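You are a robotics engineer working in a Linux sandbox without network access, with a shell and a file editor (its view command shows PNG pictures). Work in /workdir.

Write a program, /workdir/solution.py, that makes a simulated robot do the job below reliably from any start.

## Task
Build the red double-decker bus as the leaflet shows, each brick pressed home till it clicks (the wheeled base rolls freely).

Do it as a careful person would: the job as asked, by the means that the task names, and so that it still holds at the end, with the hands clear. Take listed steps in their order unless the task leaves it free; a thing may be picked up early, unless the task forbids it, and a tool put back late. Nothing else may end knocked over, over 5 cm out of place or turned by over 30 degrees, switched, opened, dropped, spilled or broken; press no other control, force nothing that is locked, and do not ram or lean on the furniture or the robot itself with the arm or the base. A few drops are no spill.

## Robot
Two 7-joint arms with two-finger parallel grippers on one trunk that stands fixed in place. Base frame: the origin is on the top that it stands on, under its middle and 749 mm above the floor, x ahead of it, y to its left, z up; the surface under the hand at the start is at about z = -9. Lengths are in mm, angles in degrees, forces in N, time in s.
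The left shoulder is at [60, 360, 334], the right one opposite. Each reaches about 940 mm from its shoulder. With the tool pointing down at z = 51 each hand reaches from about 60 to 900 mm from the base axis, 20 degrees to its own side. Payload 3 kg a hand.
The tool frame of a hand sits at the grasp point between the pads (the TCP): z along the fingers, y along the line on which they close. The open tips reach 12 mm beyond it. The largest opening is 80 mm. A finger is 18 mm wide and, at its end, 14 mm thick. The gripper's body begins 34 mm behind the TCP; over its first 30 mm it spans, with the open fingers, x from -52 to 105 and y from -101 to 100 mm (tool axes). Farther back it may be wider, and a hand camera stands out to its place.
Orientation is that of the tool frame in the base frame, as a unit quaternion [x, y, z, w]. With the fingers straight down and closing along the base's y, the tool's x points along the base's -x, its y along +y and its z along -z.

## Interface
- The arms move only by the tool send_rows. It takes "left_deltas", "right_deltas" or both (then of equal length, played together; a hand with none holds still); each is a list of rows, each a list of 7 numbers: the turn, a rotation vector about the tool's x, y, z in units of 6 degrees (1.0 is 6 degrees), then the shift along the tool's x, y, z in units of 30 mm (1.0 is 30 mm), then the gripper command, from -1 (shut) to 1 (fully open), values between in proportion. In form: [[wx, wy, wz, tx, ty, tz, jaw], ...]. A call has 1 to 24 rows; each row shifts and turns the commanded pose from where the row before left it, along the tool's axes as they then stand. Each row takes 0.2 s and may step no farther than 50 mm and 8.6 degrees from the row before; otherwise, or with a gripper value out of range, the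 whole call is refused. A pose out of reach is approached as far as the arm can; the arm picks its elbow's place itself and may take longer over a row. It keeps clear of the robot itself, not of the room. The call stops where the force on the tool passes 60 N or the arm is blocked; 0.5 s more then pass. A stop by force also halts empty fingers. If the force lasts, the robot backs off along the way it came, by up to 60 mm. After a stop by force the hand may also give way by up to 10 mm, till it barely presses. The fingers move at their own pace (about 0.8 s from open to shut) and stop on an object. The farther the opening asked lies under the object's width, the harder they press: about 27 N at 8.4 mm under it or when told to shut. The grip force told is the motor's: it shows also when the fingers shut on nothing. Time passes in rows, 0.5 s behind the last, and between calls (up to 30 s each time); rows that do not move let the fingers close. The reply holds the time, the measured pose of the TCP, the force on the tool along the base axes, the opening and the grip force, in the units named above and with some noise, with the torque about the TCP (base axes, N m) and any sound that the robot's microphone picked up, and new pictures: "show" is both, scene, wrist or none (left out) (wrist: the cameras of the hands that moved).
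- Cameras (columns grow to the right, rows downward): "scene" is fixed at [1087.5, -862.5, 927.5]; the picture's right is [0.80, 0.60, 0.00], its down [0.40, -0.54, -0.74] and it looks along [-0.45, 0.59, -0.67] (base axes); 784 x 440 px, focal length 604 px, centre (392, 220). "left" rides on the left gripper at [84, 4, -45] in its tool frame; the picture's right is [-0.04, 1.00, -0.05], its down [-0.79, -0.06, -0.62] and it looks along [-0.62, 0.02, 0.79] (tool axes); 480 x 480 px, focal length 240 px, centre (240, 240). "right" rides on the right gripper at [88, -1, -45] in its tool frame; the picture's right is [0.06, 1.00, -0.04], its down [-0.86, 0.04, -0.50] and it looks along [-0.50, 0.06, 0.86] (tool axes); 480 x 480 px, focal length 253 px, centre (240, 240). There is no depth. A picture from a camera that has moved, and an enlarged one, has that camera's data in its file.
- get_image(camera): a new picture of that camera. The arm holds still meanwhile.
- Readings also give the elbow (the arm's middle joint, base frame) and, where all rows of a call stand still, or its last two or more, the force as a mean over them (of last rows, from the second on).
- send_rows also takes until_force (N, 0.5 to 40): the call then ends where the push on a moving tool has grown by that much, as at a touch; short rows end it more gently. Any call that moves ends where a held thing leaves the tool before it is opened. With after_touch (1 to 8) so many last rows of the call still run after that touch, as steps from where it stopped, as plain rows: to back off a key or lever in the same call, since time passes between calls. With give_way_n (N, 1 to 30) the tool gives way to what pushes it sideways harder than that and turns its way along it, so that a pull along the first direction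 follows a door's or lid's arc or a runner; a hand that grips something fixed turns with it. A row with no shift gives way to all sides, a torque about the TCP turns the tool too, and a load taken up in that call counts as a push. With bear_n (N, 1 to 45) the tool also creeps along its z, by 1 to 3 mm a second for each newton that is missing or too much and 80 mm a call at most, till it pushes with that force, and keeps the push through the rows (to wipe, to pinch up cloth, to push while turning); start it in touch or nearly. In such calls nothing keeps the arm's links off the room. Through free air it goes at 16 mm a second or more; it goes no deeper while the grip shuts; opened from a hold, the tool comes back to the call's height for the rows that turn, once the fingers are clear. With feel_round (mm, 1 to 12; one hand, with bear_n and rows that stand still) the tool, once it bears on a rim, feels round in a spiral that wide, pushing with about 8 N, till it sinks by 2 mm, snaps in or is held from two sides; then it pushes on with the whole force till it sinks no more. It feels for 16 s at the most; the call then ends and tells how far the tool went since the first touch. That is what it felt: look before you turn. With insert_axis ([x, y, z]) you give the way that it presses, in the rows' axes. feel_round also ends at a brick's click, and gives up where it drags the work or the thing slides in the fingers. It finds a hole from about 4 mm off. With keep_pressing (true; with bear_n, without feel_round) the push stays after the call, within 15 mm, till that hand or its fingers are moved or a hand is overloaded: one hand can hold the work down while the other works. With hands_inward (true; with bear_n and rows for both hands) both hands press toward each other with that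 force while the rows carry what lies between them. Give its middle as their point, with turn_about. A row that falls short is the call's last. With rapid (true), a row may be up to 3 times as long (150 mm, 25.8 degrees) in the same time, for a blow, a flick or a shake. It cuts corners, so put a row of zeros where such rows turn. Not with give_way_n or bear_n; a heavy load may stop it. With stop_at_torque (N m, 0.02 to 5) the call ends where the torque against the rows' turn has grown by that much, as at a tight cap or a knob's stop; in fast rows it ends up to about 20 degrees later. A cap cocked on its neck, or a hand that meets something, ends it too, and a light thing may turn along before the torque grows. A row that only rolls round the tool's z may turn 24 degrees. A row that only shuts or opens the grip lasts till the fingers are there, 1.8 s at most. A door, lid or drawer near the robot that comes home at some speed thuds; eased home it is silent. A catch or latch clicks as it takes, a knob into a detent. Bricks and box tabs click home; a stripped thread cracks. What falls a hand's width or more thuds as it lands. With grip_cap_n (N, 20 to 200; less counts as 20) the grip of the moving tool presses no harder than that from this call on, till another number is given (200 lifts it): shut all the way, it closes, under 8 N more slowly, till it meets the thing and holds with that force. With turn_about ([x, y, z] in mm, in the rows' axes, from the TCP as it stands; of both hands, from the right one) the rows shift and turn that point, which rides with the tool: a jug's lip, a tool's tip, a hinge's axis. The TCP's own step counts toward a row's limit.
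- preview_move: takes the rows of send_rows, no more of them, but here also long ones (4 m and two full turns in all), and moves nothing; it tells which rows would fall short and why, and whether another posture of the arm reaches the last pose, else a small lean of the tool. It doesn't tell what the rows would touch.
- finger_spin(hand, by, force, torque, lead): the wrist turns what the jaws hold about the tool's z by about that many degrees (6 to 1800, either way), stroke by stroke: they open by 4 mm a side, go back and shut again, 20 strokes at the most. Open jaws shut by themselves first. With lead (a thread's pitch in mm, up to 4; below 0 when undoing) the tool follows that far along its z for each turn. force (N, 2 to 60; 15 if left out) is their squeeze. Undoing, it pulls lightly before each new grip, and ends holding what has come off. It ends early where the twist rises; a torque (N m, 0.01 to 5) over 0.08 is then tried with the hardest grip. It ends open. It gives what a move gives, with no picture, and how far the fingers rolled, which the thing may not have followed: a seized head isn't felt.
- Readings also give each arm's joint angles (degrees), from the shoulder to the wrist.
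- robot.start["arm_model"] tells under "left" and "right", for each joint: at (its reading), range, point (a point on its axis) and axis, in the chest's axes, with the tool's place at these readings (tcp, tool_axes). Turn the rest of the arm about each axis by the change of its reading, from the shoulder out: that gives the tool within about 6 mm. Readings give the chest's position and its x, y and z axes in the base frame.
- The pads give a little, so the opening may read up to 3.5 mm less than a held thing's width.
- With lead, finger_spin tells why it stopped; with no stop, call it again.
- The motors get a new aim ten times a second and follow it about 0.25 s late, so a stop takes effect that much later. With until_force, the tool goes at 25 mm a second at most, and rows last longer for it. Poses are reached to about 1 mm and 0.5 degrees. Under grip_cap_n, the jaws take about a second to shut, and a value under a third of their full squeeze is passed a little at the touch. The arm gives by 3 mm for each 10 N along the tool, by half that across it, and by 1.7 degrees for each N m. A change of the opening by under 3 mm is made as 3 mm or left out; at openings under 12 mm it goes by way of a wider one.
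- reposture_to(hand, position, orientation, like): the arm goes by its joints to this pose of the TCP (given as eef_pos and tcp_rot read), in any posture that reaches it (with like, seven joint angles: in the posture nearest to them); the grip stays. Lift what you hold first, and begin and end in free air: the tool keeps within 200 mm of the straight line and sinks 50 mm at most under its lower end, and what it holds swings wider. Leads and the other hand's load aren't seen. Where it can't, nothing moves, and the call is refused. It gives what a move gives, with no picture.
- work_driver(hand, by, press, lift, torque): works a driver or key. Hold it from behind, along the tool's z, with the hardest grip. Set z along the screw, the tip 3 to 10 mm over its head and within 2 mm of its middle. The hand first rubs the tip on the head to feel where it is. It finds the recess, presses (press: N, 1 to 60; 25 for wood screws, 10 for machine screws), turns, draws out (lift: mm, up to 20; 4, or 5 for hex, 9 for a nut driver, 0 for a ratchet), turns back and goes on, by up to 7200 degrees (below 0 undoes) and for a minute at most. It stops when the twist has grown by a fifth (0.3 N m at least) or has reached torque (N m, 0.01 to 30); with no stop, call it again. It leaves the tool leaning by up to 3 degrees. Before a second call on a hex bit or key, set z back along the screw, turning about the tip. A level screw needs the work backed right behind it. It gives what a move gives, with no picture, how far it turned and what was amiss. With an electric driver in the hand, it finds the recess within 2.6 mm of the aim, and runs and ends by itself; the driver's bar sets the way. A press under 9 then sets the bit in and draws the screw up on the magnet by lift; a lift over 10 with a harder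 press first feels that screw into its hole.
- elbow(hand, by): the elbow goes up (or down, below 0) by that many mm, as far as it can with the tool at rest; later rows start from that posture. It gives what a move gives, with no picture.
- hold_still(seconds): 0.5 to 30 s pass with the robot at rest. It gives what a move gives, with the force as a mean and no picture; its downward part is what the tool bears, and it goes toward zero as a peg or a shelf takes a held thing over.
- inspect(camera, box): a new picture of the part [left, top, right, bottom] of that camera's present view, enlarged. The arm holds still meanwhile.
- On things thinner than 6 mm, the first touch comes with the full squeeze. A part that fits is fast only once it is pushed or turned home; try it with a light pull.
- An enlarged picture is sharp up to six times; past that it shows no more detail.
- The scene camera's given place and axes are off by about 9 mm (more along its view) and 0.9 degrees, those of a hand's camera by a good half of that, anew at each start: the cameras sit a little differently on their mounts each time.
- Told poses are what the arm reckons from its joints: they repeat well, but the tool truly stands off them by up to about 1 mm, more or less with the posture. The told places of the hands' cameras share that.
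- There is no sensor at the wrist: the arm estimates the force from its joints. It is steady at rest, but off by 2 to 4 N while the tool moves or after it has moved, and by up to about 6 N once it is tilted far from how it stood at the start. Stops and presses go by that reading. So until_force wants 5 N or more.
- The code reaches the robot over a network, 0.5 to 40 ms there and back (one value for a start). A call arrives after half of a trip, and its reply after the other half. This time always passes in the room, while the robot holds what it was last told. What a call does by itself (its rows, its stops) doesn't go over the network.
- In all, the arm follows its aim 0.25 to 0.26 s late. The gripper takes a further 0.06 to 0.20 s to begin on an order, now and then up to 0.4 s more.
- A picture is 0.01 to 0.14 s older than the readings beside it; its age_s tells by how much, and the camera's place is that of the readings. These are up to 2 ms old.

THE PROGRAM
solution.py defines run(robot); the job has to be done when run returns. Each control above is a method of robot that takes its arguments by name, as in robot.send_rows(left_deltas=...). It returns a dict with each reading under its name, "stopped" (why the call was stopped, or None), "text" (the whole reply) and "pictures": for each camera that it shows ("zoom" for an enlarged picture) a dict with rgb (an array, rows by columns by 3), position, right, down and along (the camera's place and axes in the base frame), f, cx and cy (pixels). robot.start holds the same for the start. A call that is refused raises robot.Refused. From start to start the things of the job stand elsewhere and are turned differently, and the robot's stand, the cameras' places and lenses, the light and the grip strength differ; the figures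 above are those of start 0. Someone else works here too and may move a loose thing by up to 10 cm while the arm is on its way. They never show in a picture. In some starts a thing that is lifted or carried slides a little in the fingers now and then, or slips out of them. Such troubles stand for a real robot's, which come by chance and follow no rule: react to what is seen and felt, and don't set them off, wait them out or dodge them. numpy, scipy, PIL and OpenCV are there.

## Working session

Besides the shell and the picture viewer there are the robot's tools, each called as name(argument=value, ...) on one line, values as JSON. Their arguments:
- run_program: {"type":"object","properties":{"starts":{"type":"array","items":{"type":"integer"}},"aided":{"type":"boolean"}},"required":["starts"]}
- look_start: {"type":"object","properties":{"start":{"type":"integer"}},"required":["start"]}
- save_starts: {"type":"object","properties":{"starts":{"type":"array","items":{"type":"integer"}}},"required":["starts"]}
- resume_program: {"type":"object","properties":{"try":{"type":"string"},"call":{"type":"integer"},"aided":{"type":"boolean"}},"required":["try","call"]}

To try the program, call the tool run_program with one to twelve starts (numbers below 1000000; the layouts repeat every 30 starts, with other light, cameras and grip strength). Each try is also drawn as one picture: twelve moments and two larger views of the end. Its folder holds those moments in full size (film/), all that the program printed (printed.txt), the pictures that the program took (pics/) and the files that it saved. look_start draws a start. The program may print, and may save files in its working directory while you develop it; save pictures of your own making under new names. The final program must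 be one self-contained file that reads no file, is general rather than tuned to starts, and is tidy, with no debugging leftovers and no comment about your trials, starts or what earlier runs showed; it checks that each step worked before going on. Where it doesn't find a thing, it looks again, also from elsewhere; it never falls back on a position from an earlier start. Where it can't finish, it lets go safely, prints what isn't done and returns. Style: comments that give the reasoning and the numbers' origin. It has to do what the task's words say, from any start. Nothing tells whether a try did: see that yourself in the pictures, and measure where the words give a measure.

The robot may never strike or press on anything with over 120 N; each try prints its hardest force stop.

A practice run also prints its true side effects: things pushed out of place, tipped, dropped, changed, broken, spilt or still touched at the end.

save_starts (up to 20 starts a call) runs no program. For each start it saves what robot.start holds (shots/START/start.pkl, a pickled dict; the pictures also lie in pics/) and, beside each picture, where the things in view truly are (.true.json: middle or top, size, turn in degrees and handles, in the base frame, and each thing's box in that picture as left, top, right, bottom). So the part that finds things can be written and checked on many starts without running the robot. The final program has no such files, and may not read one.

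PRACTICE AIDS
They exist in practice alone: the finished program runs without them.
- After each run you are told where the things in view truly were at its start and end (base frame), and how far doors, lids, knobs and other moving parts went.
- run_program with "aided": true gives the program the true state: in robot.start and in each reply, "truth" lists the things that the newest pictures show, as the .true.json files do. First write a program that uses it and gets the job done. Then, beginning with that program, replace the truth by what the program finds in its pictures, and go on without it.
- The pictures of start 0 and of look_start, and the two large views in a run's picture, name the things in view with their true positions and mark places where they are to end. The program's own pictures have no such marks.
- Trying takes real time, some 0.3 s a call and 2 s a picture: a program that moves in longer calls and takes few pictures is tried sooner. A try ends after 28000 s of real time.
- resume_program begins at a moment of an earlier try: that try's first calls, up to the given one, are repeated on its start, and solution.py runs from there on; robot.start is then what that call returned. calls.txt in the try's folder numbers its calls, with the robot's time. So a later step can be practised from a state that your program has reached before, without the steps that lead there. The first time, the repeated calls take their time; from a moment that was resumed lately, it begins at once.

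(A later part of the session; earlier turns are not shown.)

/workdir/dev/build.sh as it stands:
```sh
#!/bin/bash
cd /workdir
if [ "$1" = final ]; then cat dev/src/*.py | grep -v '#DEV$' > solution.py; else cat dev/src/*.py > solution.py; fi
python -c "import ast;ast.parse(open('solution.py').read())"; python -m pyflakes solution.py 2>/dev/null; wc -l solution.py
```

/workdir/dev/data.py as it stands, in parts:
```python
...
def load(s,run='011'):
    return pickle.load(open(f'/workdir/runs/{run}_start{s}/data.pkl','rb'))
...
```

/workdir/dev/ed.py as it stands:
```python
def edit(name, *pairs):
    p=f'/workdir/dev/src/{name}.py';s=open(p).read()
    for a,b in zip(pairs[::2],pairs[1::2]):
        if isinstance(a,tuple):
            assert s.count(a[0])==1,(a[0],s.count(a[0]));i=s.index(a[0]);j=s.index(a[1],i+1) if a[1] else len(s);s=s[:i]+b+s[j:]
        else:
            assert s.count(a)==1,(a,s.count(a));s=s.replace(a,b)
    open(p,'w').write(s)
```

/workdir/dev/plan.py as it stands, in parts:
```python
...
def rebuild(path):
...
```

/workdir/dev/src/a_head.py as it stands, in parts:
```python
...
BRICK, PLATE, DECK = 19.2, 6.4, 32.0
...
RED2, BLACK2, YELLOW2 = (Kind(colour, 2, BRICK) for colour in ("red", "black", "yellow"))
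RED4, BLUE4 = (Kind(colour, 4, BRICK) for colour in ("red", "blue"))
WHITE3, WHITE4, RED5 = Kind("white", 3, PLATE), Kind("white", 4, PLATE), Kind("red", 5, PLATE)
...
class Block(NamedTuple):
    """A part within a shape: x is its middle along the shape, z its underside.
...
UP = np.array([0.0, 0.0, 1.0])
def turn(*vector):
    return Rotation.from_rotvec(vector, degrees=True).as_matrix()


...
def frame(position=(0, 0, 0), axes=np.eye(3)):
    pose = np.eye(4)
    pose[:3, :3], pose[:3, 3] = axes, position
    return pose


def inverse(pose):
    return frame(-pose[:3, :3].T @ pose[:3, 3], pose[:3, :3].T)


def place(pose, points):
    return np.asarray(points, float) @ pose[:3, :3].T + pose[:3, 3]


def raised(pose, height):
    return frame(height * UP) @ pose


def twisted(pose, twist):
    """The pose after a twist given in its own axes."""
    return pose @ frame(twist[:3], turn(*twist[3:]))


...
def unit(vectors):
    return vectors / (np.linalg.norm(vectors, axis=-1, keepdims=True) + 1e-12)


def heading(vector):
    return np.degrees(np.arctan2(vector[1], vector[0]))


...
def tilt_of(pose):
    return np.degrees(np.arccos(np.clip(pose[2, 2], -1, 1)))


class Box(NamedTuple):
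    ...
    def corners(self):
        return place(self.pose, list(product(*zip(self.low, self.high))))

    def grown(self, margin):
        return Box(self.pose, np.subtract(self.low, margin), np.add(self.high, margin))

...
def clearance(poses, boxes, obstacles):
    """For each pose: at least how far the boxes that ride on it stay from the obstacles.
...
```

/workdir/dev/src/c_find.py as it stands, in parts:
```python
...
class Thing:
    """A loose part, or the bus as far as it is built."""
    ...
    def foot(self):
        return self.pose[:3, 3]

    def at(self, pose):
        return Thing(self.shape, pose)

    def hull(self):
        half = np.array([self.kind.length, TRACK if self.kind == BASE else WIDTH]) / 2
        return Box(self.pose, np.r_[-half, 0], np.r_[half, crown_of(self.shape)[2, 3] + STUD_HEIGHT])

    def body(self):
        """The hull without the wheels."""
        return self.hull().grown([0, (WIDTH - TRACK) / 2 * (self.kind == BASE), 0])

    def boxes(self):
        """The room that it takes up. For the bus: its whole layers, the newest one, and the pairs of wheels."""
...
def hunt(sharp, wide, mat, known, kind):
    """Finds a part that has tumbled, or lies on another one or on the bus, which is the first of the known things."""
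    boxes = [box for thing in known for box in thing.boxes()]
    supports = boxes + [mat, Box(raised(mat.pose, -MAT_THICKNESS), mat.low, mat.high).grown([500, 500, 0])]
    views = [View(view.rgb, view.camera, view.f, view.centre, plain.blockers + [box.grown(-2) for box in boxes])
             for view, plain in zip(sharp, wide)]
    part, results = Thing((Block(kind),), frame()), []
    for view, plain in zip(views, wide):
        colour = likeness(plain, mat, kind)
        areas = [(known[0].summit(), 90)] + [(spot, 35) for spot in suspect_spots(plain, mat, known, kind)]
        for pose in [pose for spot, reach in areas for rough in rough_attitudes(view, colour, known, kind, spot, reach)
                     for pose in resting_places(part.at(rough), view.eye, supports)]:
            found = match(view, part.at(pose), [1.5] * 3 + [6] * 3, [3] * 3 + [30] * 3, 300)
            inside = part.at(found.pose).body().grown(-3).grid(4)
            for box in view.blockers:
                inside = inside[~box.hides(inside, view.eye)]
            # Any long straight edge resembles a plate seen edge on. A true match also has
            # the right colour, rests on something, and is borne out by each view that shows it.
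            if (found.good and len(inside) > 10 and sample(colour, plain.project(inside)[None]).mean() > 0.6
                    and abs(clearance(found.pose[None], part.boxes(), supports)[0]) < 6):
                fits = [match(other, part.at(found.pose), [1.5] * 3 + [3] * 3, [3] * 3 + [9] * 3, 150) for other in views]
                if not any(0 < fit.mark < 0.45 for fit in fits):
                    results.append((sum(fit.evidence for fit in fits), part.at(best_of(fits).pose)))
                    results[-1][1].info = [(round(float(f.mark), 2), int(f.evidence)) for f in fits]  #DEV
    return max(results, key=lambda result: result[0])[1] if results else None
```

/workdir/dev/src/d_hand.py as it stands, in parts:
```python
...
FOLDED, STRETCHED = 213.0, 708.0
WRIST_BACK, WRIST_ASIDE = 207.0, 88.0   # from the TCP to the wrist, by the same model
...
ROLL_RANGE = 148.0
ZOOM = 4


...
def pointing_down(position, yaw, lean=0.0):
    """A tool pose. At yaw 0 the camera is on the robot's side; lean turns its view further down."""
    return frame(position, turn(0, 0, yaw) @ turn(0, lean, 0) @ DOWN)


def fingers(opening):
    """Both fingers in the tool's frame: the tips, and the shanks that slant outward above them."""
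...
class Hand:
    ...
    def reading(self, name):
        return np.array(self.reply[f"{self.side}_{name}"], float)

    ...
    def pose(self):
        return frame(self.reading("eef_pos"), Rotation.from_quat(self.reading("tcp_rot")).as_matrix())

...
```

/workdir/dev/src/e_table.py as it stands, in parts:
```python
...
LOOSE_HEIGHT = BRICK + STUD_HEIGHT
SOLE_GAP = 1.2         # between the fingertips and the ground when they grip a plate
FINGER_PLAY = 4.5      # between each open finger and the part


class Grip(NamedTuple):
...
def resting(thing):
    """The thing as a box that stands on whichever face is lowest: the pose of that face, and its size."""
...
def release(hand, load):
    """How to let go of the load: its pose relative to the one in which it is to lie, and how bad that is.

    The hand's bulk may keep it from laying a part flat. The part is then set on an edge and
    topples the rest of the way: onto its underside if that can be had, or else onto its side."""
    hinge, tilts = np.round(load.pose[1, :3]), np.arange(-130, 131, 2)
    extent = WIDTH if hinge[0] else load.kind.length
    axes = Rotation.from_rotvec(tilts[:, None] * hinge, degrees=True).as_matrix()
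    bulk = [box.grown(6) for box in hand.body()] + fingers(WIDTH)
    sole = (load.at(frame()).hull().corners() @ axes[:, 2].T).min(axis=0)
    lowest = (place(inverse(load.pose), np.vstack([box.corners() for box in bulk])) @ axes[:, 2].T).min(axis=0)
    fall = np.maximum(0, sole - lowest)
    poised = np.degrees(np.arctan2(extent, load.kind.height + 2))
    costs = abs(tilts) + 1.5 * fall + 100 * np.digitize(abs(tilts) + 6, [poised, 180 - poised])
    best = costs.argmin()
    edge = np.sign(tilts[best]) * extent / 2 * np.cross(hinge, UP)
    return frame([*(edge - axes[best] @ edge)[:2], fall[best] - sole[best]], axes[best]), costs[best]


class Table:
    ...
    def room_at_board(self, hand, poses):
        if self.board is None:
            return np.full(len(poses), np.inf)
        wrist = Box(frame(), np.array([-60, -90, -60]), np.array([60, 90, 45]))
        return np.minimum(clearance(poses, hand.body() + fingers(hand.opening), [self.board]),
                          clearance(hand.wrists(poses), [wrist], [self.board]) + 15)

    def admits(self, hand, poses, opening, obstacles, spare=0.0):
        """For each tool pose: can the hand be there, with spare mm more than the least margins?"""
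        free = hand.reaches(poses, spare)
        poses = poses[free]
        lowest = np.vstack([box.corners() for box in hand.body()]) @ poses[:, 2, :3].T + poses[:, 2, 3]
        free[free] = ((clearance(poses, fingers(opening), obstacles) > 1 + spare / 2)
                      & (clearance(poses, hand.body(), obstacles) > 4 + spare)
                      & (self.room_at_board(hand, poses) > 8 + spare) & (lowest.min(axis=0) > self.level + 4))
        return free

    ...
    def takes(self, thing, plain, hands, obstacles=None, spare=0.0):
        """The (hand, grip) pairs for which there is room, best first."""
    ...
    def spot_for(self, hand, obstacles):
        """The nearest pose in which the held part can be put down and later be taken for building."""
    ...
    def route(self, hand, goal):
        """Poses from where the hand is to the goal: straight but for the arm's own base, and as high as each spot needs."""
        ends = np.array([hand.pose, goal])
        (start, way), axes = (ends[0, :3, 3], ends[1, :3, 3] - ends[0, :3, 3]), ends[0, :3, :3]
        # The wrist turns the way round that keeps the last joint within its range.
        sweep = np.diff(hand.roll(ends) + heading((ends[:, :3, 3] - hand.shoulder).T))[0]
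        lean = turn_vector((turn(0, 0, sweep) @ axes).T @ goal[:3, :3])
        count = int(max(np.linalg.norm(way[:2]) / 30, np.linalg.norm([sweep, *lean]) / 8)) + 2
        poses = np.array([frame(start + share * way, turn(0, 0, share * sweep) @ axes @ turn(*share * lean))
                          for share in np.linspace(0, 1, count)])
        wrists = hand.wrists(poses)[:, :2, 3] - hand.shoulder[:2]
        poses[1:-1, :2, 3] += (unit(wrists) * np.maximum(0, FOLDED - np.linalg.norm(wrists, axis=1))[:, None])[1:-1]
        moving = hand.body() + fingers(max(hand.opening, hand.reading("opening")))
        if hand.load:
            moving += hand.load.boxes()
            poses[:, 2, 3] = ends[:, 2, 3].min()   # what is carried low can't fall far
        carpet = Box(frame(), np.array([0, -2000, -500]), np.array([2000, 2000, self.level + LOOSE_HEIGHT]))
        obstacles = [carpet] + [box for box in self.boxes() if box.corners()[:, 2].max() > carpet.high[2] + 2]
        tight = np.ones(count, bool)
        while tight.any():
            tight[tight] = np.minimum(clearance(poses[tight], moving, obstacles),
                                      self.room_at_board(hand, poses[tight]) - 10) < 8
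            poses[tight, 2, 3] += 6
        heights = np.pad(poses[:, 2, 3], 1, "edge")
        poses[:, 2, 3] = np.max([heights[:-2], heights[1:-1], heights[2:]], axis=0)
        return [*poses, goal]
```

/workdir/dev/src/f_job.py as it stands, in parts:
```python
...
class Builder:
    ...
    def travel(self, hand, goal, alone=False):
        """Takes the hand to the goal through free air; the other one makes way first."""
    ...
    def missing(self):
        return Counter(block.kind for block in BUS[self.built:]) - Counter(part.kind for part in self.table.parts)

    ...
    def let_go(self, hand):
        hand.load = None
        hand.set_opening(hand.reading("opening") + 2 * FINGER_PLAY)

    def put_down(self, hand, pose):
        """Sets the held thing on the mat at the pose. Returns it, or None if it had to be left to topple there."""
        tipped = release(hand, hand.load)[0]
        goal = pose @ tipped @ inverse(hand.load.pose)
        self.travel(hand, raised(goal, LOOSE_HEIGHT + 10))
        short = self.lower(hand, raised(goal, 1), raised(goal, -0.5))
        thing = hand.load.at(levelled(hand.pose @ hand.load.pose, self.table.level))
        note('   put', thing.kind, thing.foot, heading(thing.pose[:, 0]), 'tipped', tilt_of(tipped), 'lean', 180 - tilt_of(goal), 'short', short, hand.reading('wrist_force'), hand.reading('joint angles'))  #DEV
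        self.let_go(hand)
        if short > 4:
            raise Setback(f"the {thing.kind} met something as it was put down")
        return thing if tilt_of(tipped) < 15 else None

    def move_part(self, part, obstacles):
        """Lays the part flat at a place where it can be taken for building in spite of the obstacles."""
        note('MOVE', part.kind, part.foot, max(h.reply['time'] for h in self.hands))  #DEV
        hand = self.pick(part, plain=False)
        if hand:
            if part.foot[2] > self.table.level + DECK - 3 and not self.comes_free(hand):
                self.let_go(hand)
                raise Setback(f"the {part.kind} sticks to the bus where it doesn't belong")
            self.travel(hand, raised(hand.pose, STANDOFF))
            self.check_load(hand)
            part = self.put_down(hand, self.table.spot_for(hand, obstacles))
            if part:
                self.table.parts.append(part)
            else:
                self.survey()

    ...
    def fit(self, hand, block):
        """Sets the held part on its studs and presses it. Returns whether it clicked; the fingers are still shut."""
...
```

View /workdir/runs/023_start23/film.png

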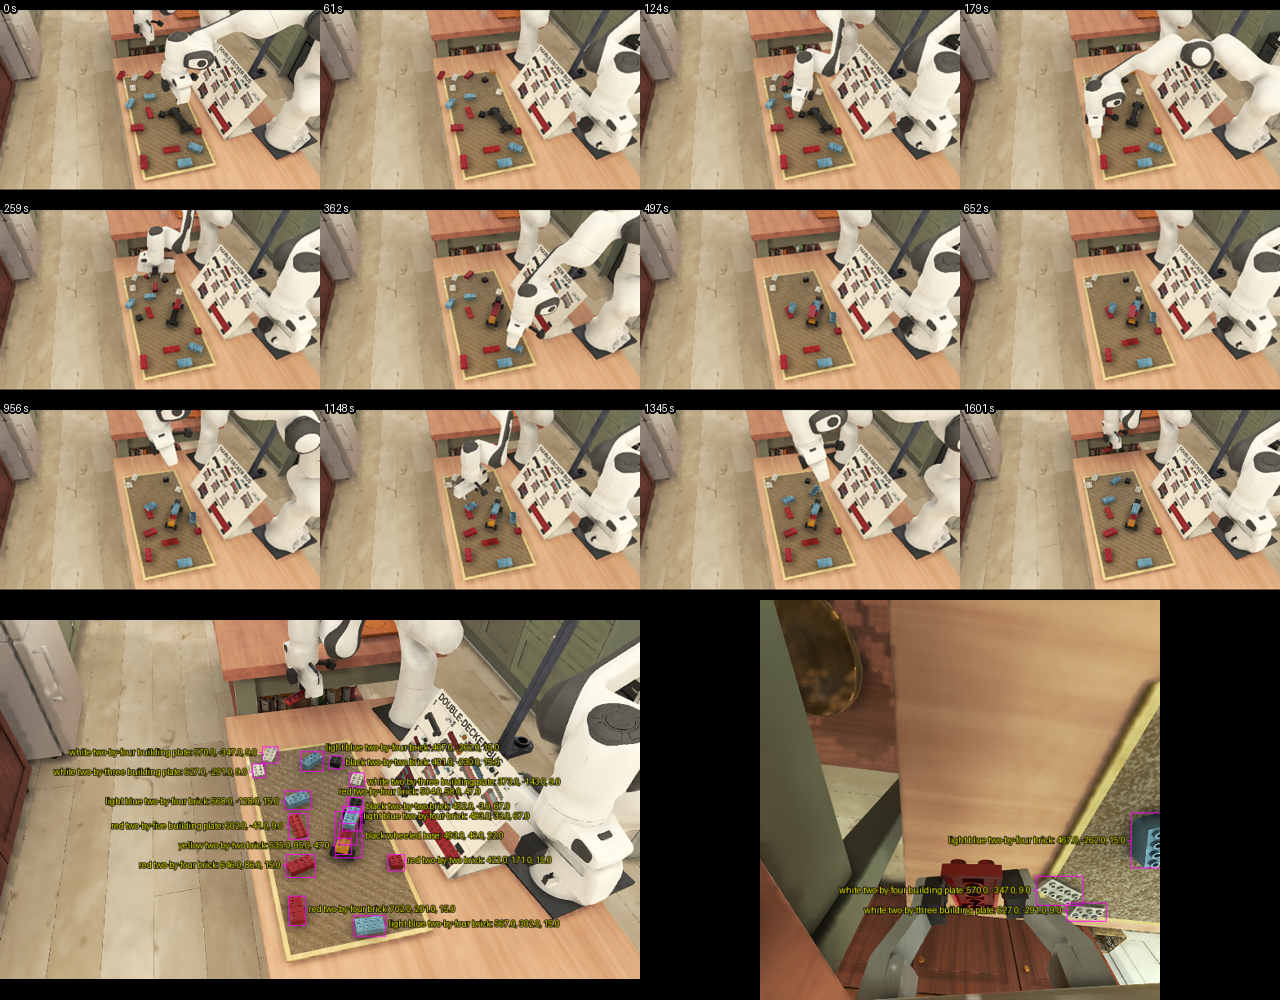

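```bash
cd /workdir; tail -8 runs/023_start23/log.txt | cut -c1-260; tail -14 runs/023_start23/calls.txt | cut -c1-220; ls -la --time-style=full-iso runs/023_start23 | head -30; ls runs/023_start23/film
```

```text
SETBACK 6 the right hand didn't get where it was sent (out of reach)
   miss [  48.04 -100.47   59.71  -70.05   31.06   22.39] [ 604.03 -201.86  117.33] [ 30.8  80.1   0.4  22.   -9.3 129.9  -9.7]
SETBACK 6 the right hand didn't get where it was sent (out of reach)
   miss [  45.24 -100.73   54.97  -68.76   30.49   21.68] [ 604.03 -201.86  117.33] [ 30.4  77.8   0.   26.4  -8.  128.6  -8.6]
SETBACK 6 the right hand didn't get where it was sent (out of reach)
   miss [  41.55 -100.44   53.89  -68.1    30.58   20.96] [ 604.03 -201.86  117.33] [ 30.7  76.2  -2.1  29.3  -5.7 127.6  -8. ]
      stopped 1601.2 stopped in row 19 (right hand): the force on the tool passed its limit at 91 N (the readings are from after th [ 401.2 -476.6  121.9] [-1.   6.1  4. ] 30.4
   miss [   7.65  -21.97 -257.4    -1.95   -1.26    2.52] [ 400. -490.  380.] [  5.7  -5.1 -25.8 162.8 -11.7  22.8 -11.8]
968 1579.4 s send_rows
969 1579.4 s inspect
970 1581.2 s send_rows
971 1582.4 s send_rows
972 1583.7 s send_rows
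973 1583.7 s inspect
974 1589.0 s send_rows
975 1589.7 s send_rows
976 1591.0 s send_rows
977 1592.4 s send_rows
978 1593.7 s send_rows
979 1595.0 s send_rows
980 1596.6 s send_rows
981 1601.2 s send_rows
total 162112
drwxr-xr-x  4 agent agent    4096 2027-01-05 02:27:46.533224865 +0000 .
drwxr-xr-x 60 agent agent    4096 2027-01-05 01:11:01.389030628 +0000 ..
-rw-r--r--  1 agent agent   20911 1970-01-01 00:00:00.000000000 +0000 calls.txt
drwxr-xr-x  2 agent agent    4096 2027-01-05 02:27:46.269224854 +0000 film
-rw-r--r--  1 agent agent 1655872 1970-01-01 00:00:00.000000000 +0000 film.png
-rw-r--r--  1 agent agent   32033 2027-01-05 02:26:53.222281915 +0000 log.txt
drwxr-xr-x  2 agent agent   32768 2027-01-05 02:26:27.745596022 +0000 pics
-rw-r--r--  1 agent agent    1029 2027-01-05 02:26:53.222281915 +0000 printed.txt
-rw-r--r--  1 agent agent  103630 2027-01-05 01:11:01.393193065 +0000 solution.py
-rw-r--r--  1 agent agent 8760518 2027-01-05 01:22:14.345059012 +0000 survey1.pkl
-rw-r--r--  1 agent agent 9384976 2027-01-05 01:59:49.509154131 +0000 survey10.pkl
-rw-r--r--  1 agent agent 9348215 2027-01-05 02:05:22.541168178 +0000 survey11.pkl
-rw-r--r--  1 agent agent 8714972 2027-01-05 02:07:10.597977157 +0000 survey12.pkl
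-rw-r--r--  1 agent agent 9355854 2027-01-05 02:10:25.621180961 +0000 survey13.pkl
-rw-r--r--  1 agent agent 8758258 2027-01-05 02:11:47.381184410 +0000 survey14.pkl
-rw-r--r--  1 agent agent 9370531 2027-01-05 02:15:55.505194875 +0000 survey15.pkl
-rw-r--r--  1 agent agent 9495505 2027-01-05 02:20:14.761205810 +0000 survey16.pkl
-rw-r--r--  1 agent agent 8725124 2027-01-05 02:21:59.921210246 +0000 survey17.pkl
-rw-r--r--  1 agent agent 9302224 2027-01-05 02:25:14.685218461 +0000 survey18.pkl
-rw-r--r--  1 agent agent 9389741 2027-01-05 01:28:47.453075593 +0000 survey2.pkl
-rw-r--r--  1 agent agent 9471892 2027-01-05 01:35:36.453092844 +0000 survey3.pkl
-rw-r--r--  1 agent agent 8689336 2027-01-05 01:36:49.353095919 +0000 survey4.pkl
-rw-r--r--  1 agent agent 9400271 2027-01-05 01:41:56.273108864 +0000 survey5.pkl
-rw-r--r--  1 agent agent 8708198 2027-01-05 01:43:28.729229908 +0000 survey6.pkl
-rw-r--r--  1 agent agent 9236272 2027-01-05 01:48:29.285125441 +0000 survey7.pkl
-rw-r--r--  1 agent agent 9294328 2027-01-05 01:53:35.221138344 +0000 survey8.pkl
-rw-r--r--  1 agent agent 8672458 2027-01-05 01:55:03.981142088 +0000 survey9.pkl
00_0s.png
01_61s.png
02_124s.png
03_179s.png
04_259s.png
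05_362s.png
06_497s.png
07_652s.png
08_956s.png
09_1148s.png
10_1345s.png
11_1601s.png
```

```bash
cd /workdir/dev; cat > e5.py <<'EOF'
from ed import edit
edit('c_find', '''                if not any(0 < fit.mark < 0.45 for fit in fits):
''', '''                marks = [fit.mark for fit in fits if fit.mark]
                if marks and min(marks) > 0.45 and np.mean(marks) > 0.56:
''')
edit('d_hand', "ZOOM = 4\n", '''WRIST = Box(frame(), np.array([-60, -90, -60]), np.array([60, 90, 45]))   # its housing, in its own frame
ZOOM = 4
''')
edit('e_table',
'''    costs = abs(tilts) + 1.5 * fall + 100 * np.digitize(abs(tilts) + 6, [poised, 180 - poised])
''', '''    costs = abs(tilts) + 1.5 * fall + 100 * np.digitize(abs(tilts) + 6, [poised, 180 - poised])
    costs[-axes[:, 2] @ load.pose[2, :3] < np.cos(np.radians(STEEPEST_LEAN))] = np.inf
''',
"FINGER_PLAY = 4.5      # between each open finger and the part\n", '''FINGER_PLAY = 4.5      # between each open finger and the part
STEEPEST_LEAN = 72.0   # of the tool from straight down; beyond it the forearm comes near the table
''',
'''        wrist = Box(frame(), np.array([-60, -90, -60]), np.array([60, 90, 45]))
''', '', "[wrist], [self.board]", "[WRIST], [self.board]",
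('''        wrists = hand.wrists(poses)[:, :2, 3] - hand.shoulder[:2]''', "        carpet = Box("),
'''        moving = hand.body() + fingers(max(hand.opening, hand.reading("opening")))
        if hand.load:
            moving += hand.load.boxes()
            poses[:, 2, 3] = ends[:, 2, 3].min()   # what is carried low can't fall far
        wrists = hand.wrists(poses)[:, :3, 3] - hand.shoulder
        outward = (np.maximum(0, FOLDED - np.linalg.norm(wrists[:, :2], axis=1))
                   - np.maximum(0, np.linalg.norm(wrists, axis=1) - STRETCHED))
        poses[1:-1, :2, 3] += (unit(wrists[:, :2]) * outward[:, None])[1:-1]
''',
'''            tight[tight] = np.minimum(clearance(poses[tight], moving, obstacles),
                                      self.room_at_board(hand, poses[tight]) - 10) < 8
''', '''            tight[tight] = np.min([clearance(poses[tight], moving, obstacles),
                                   clearance(hand.wrists(poses[tight]), [WRIST], obstacles),
                                   self.room_at_board(hand, poses[tight]) - 10], axis=0) < 8
''',
'''                      & (clearance(poses, hand.body(), obstacles) > 4 + spare)
''', '''                      & (clearance(poses, hand.body(), obstacles) > 4 + spare)
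                      & (hand.wrists(poses)[:, 2, 3] > self.level + 110)
''',
"straight but for the arm's own base, and as high as each spot needs", "as straight as the arm's reach allows, and as high as each spot needs")
edit('f_job',
'''        self.travel(hand, raised(goal, LOOSE_HEIGHT + 10))
''', '''        # A hand that has to lean far travels upright, and only then swings in under its wrist.
        under_wrist = np.r_[place(goal, -WRIST_BACK / 2 * UP)[:2], self.table.level + 130]
        upright = [pointing_down(under_wrist, heading(goal[:, 1]) - 90)] * int(tilt_of(goal) < 140)
        for waypoint in upright + [raised(goal, LOOSE_HEIGHT + 10)]:
            self.travel(hand, waypoint)
''',
'''        self.let_go(hand)
        if short > 4:
''', '''        self.let_go(hand)
        for waypoint in upright:
            self.travel(hand, waypoint)
        if short > 4:
''',
'''            part = self.put_down(hand, self.table.spot_for(hand, obstacles))
''', '''            if self.missing():
                obstacles = obstacles + [part.hull().grown(40)]   # a missing part may have lain under it
            part = self.put_down(hand, self.table.spot_for(hand, obstacles))
''',
"if part.foot[2] > self.table.level + DECK - 3 and not", "if resting(part)[0][2, 3] > self.table.level + DECK - 3 and not")
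EOF
PYTHONPATH=. python e5.py; ./build.sh; python - <<'EOF'
from plan import *
b=rebuild('../runs/023_start23/survey18.pkl');t=b.table;b.sited=True
for k,ax in [(RED5,(180,0,0)),(WHITE3,(180,0,0)),(WHITE3,(90,0,0)),(RED5,(90,0,0)),(RED4,(180,0,0)),(RED4,(90,0,0)),(RED4,(0,90,0)),(RED2,(180,0,0)),(RED2,(90,0,0))]:
    p=Thing((Block(k),),frame([560,-20,0],turn(*ax)));p.pose[2,3]=t.level-p.hull().corners()[:,2].min();t.parts=[p];t.bus.pose[:2,3]=(500,250)
    tk=t.takes(p,False,b.hands)
    if not tk: print(k,ax,'none');continue
    h,g=tk[0];l=p.at(inverse(g.pose)@p.pose)
    if k.studs==2 and abs(l.pose[1,0])>.5: l.pose=twisted(l.pose,[0,0,0,0,0,90])
    r,c=release(h,l);print(k,ax,'grip lean',round(180-tilt_of(g.pose)),'yaw',g.yaw,'tipped',round(tilt_of(r)),'lean',round(180-tilt_of(r@inverse(l.pose))),'fall',round(l.at(r).hull().corners()[:,2].min(),1))
EOF
```

```text
1888 solution.py
red 2x5 plate (180, 0, 0) grip lean 38 yaw 0 tipped 76 lean 66 fall 29.7
white 2x3 plate (180, 0, 0) grip lean 38 yaw 0 tipped 72 lean 70 fall 59.3
white 2x3 plate (90, 0, 0) grip lean 22 yaw 90 tipped 22 lean 46 fall 1.0
red 2x5 plate (90, 0, 0) none
red 2x4 brick (180, 0, 0) grip lean 22 yaw 0 tipped 88 lean 70 fall 0.0
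red 2x4 brick (90, 0, 0) grip lean 22 yaw 90 tipped 14 lean 54 fall 1.3
red 2x4 brick (0, 90, 0) grip lean 22 yaw 180 tipped 14 lean 54 fall 0.0
red 2x2 brick (180, 0, 0) grip lean 22 yaw 90 tipped 98 lean 60 fall 1.3
red 2x2 brick (90, 0, 0) grip lean 22 yaw 90 tipped 14 lean 54 fall 1.3
```

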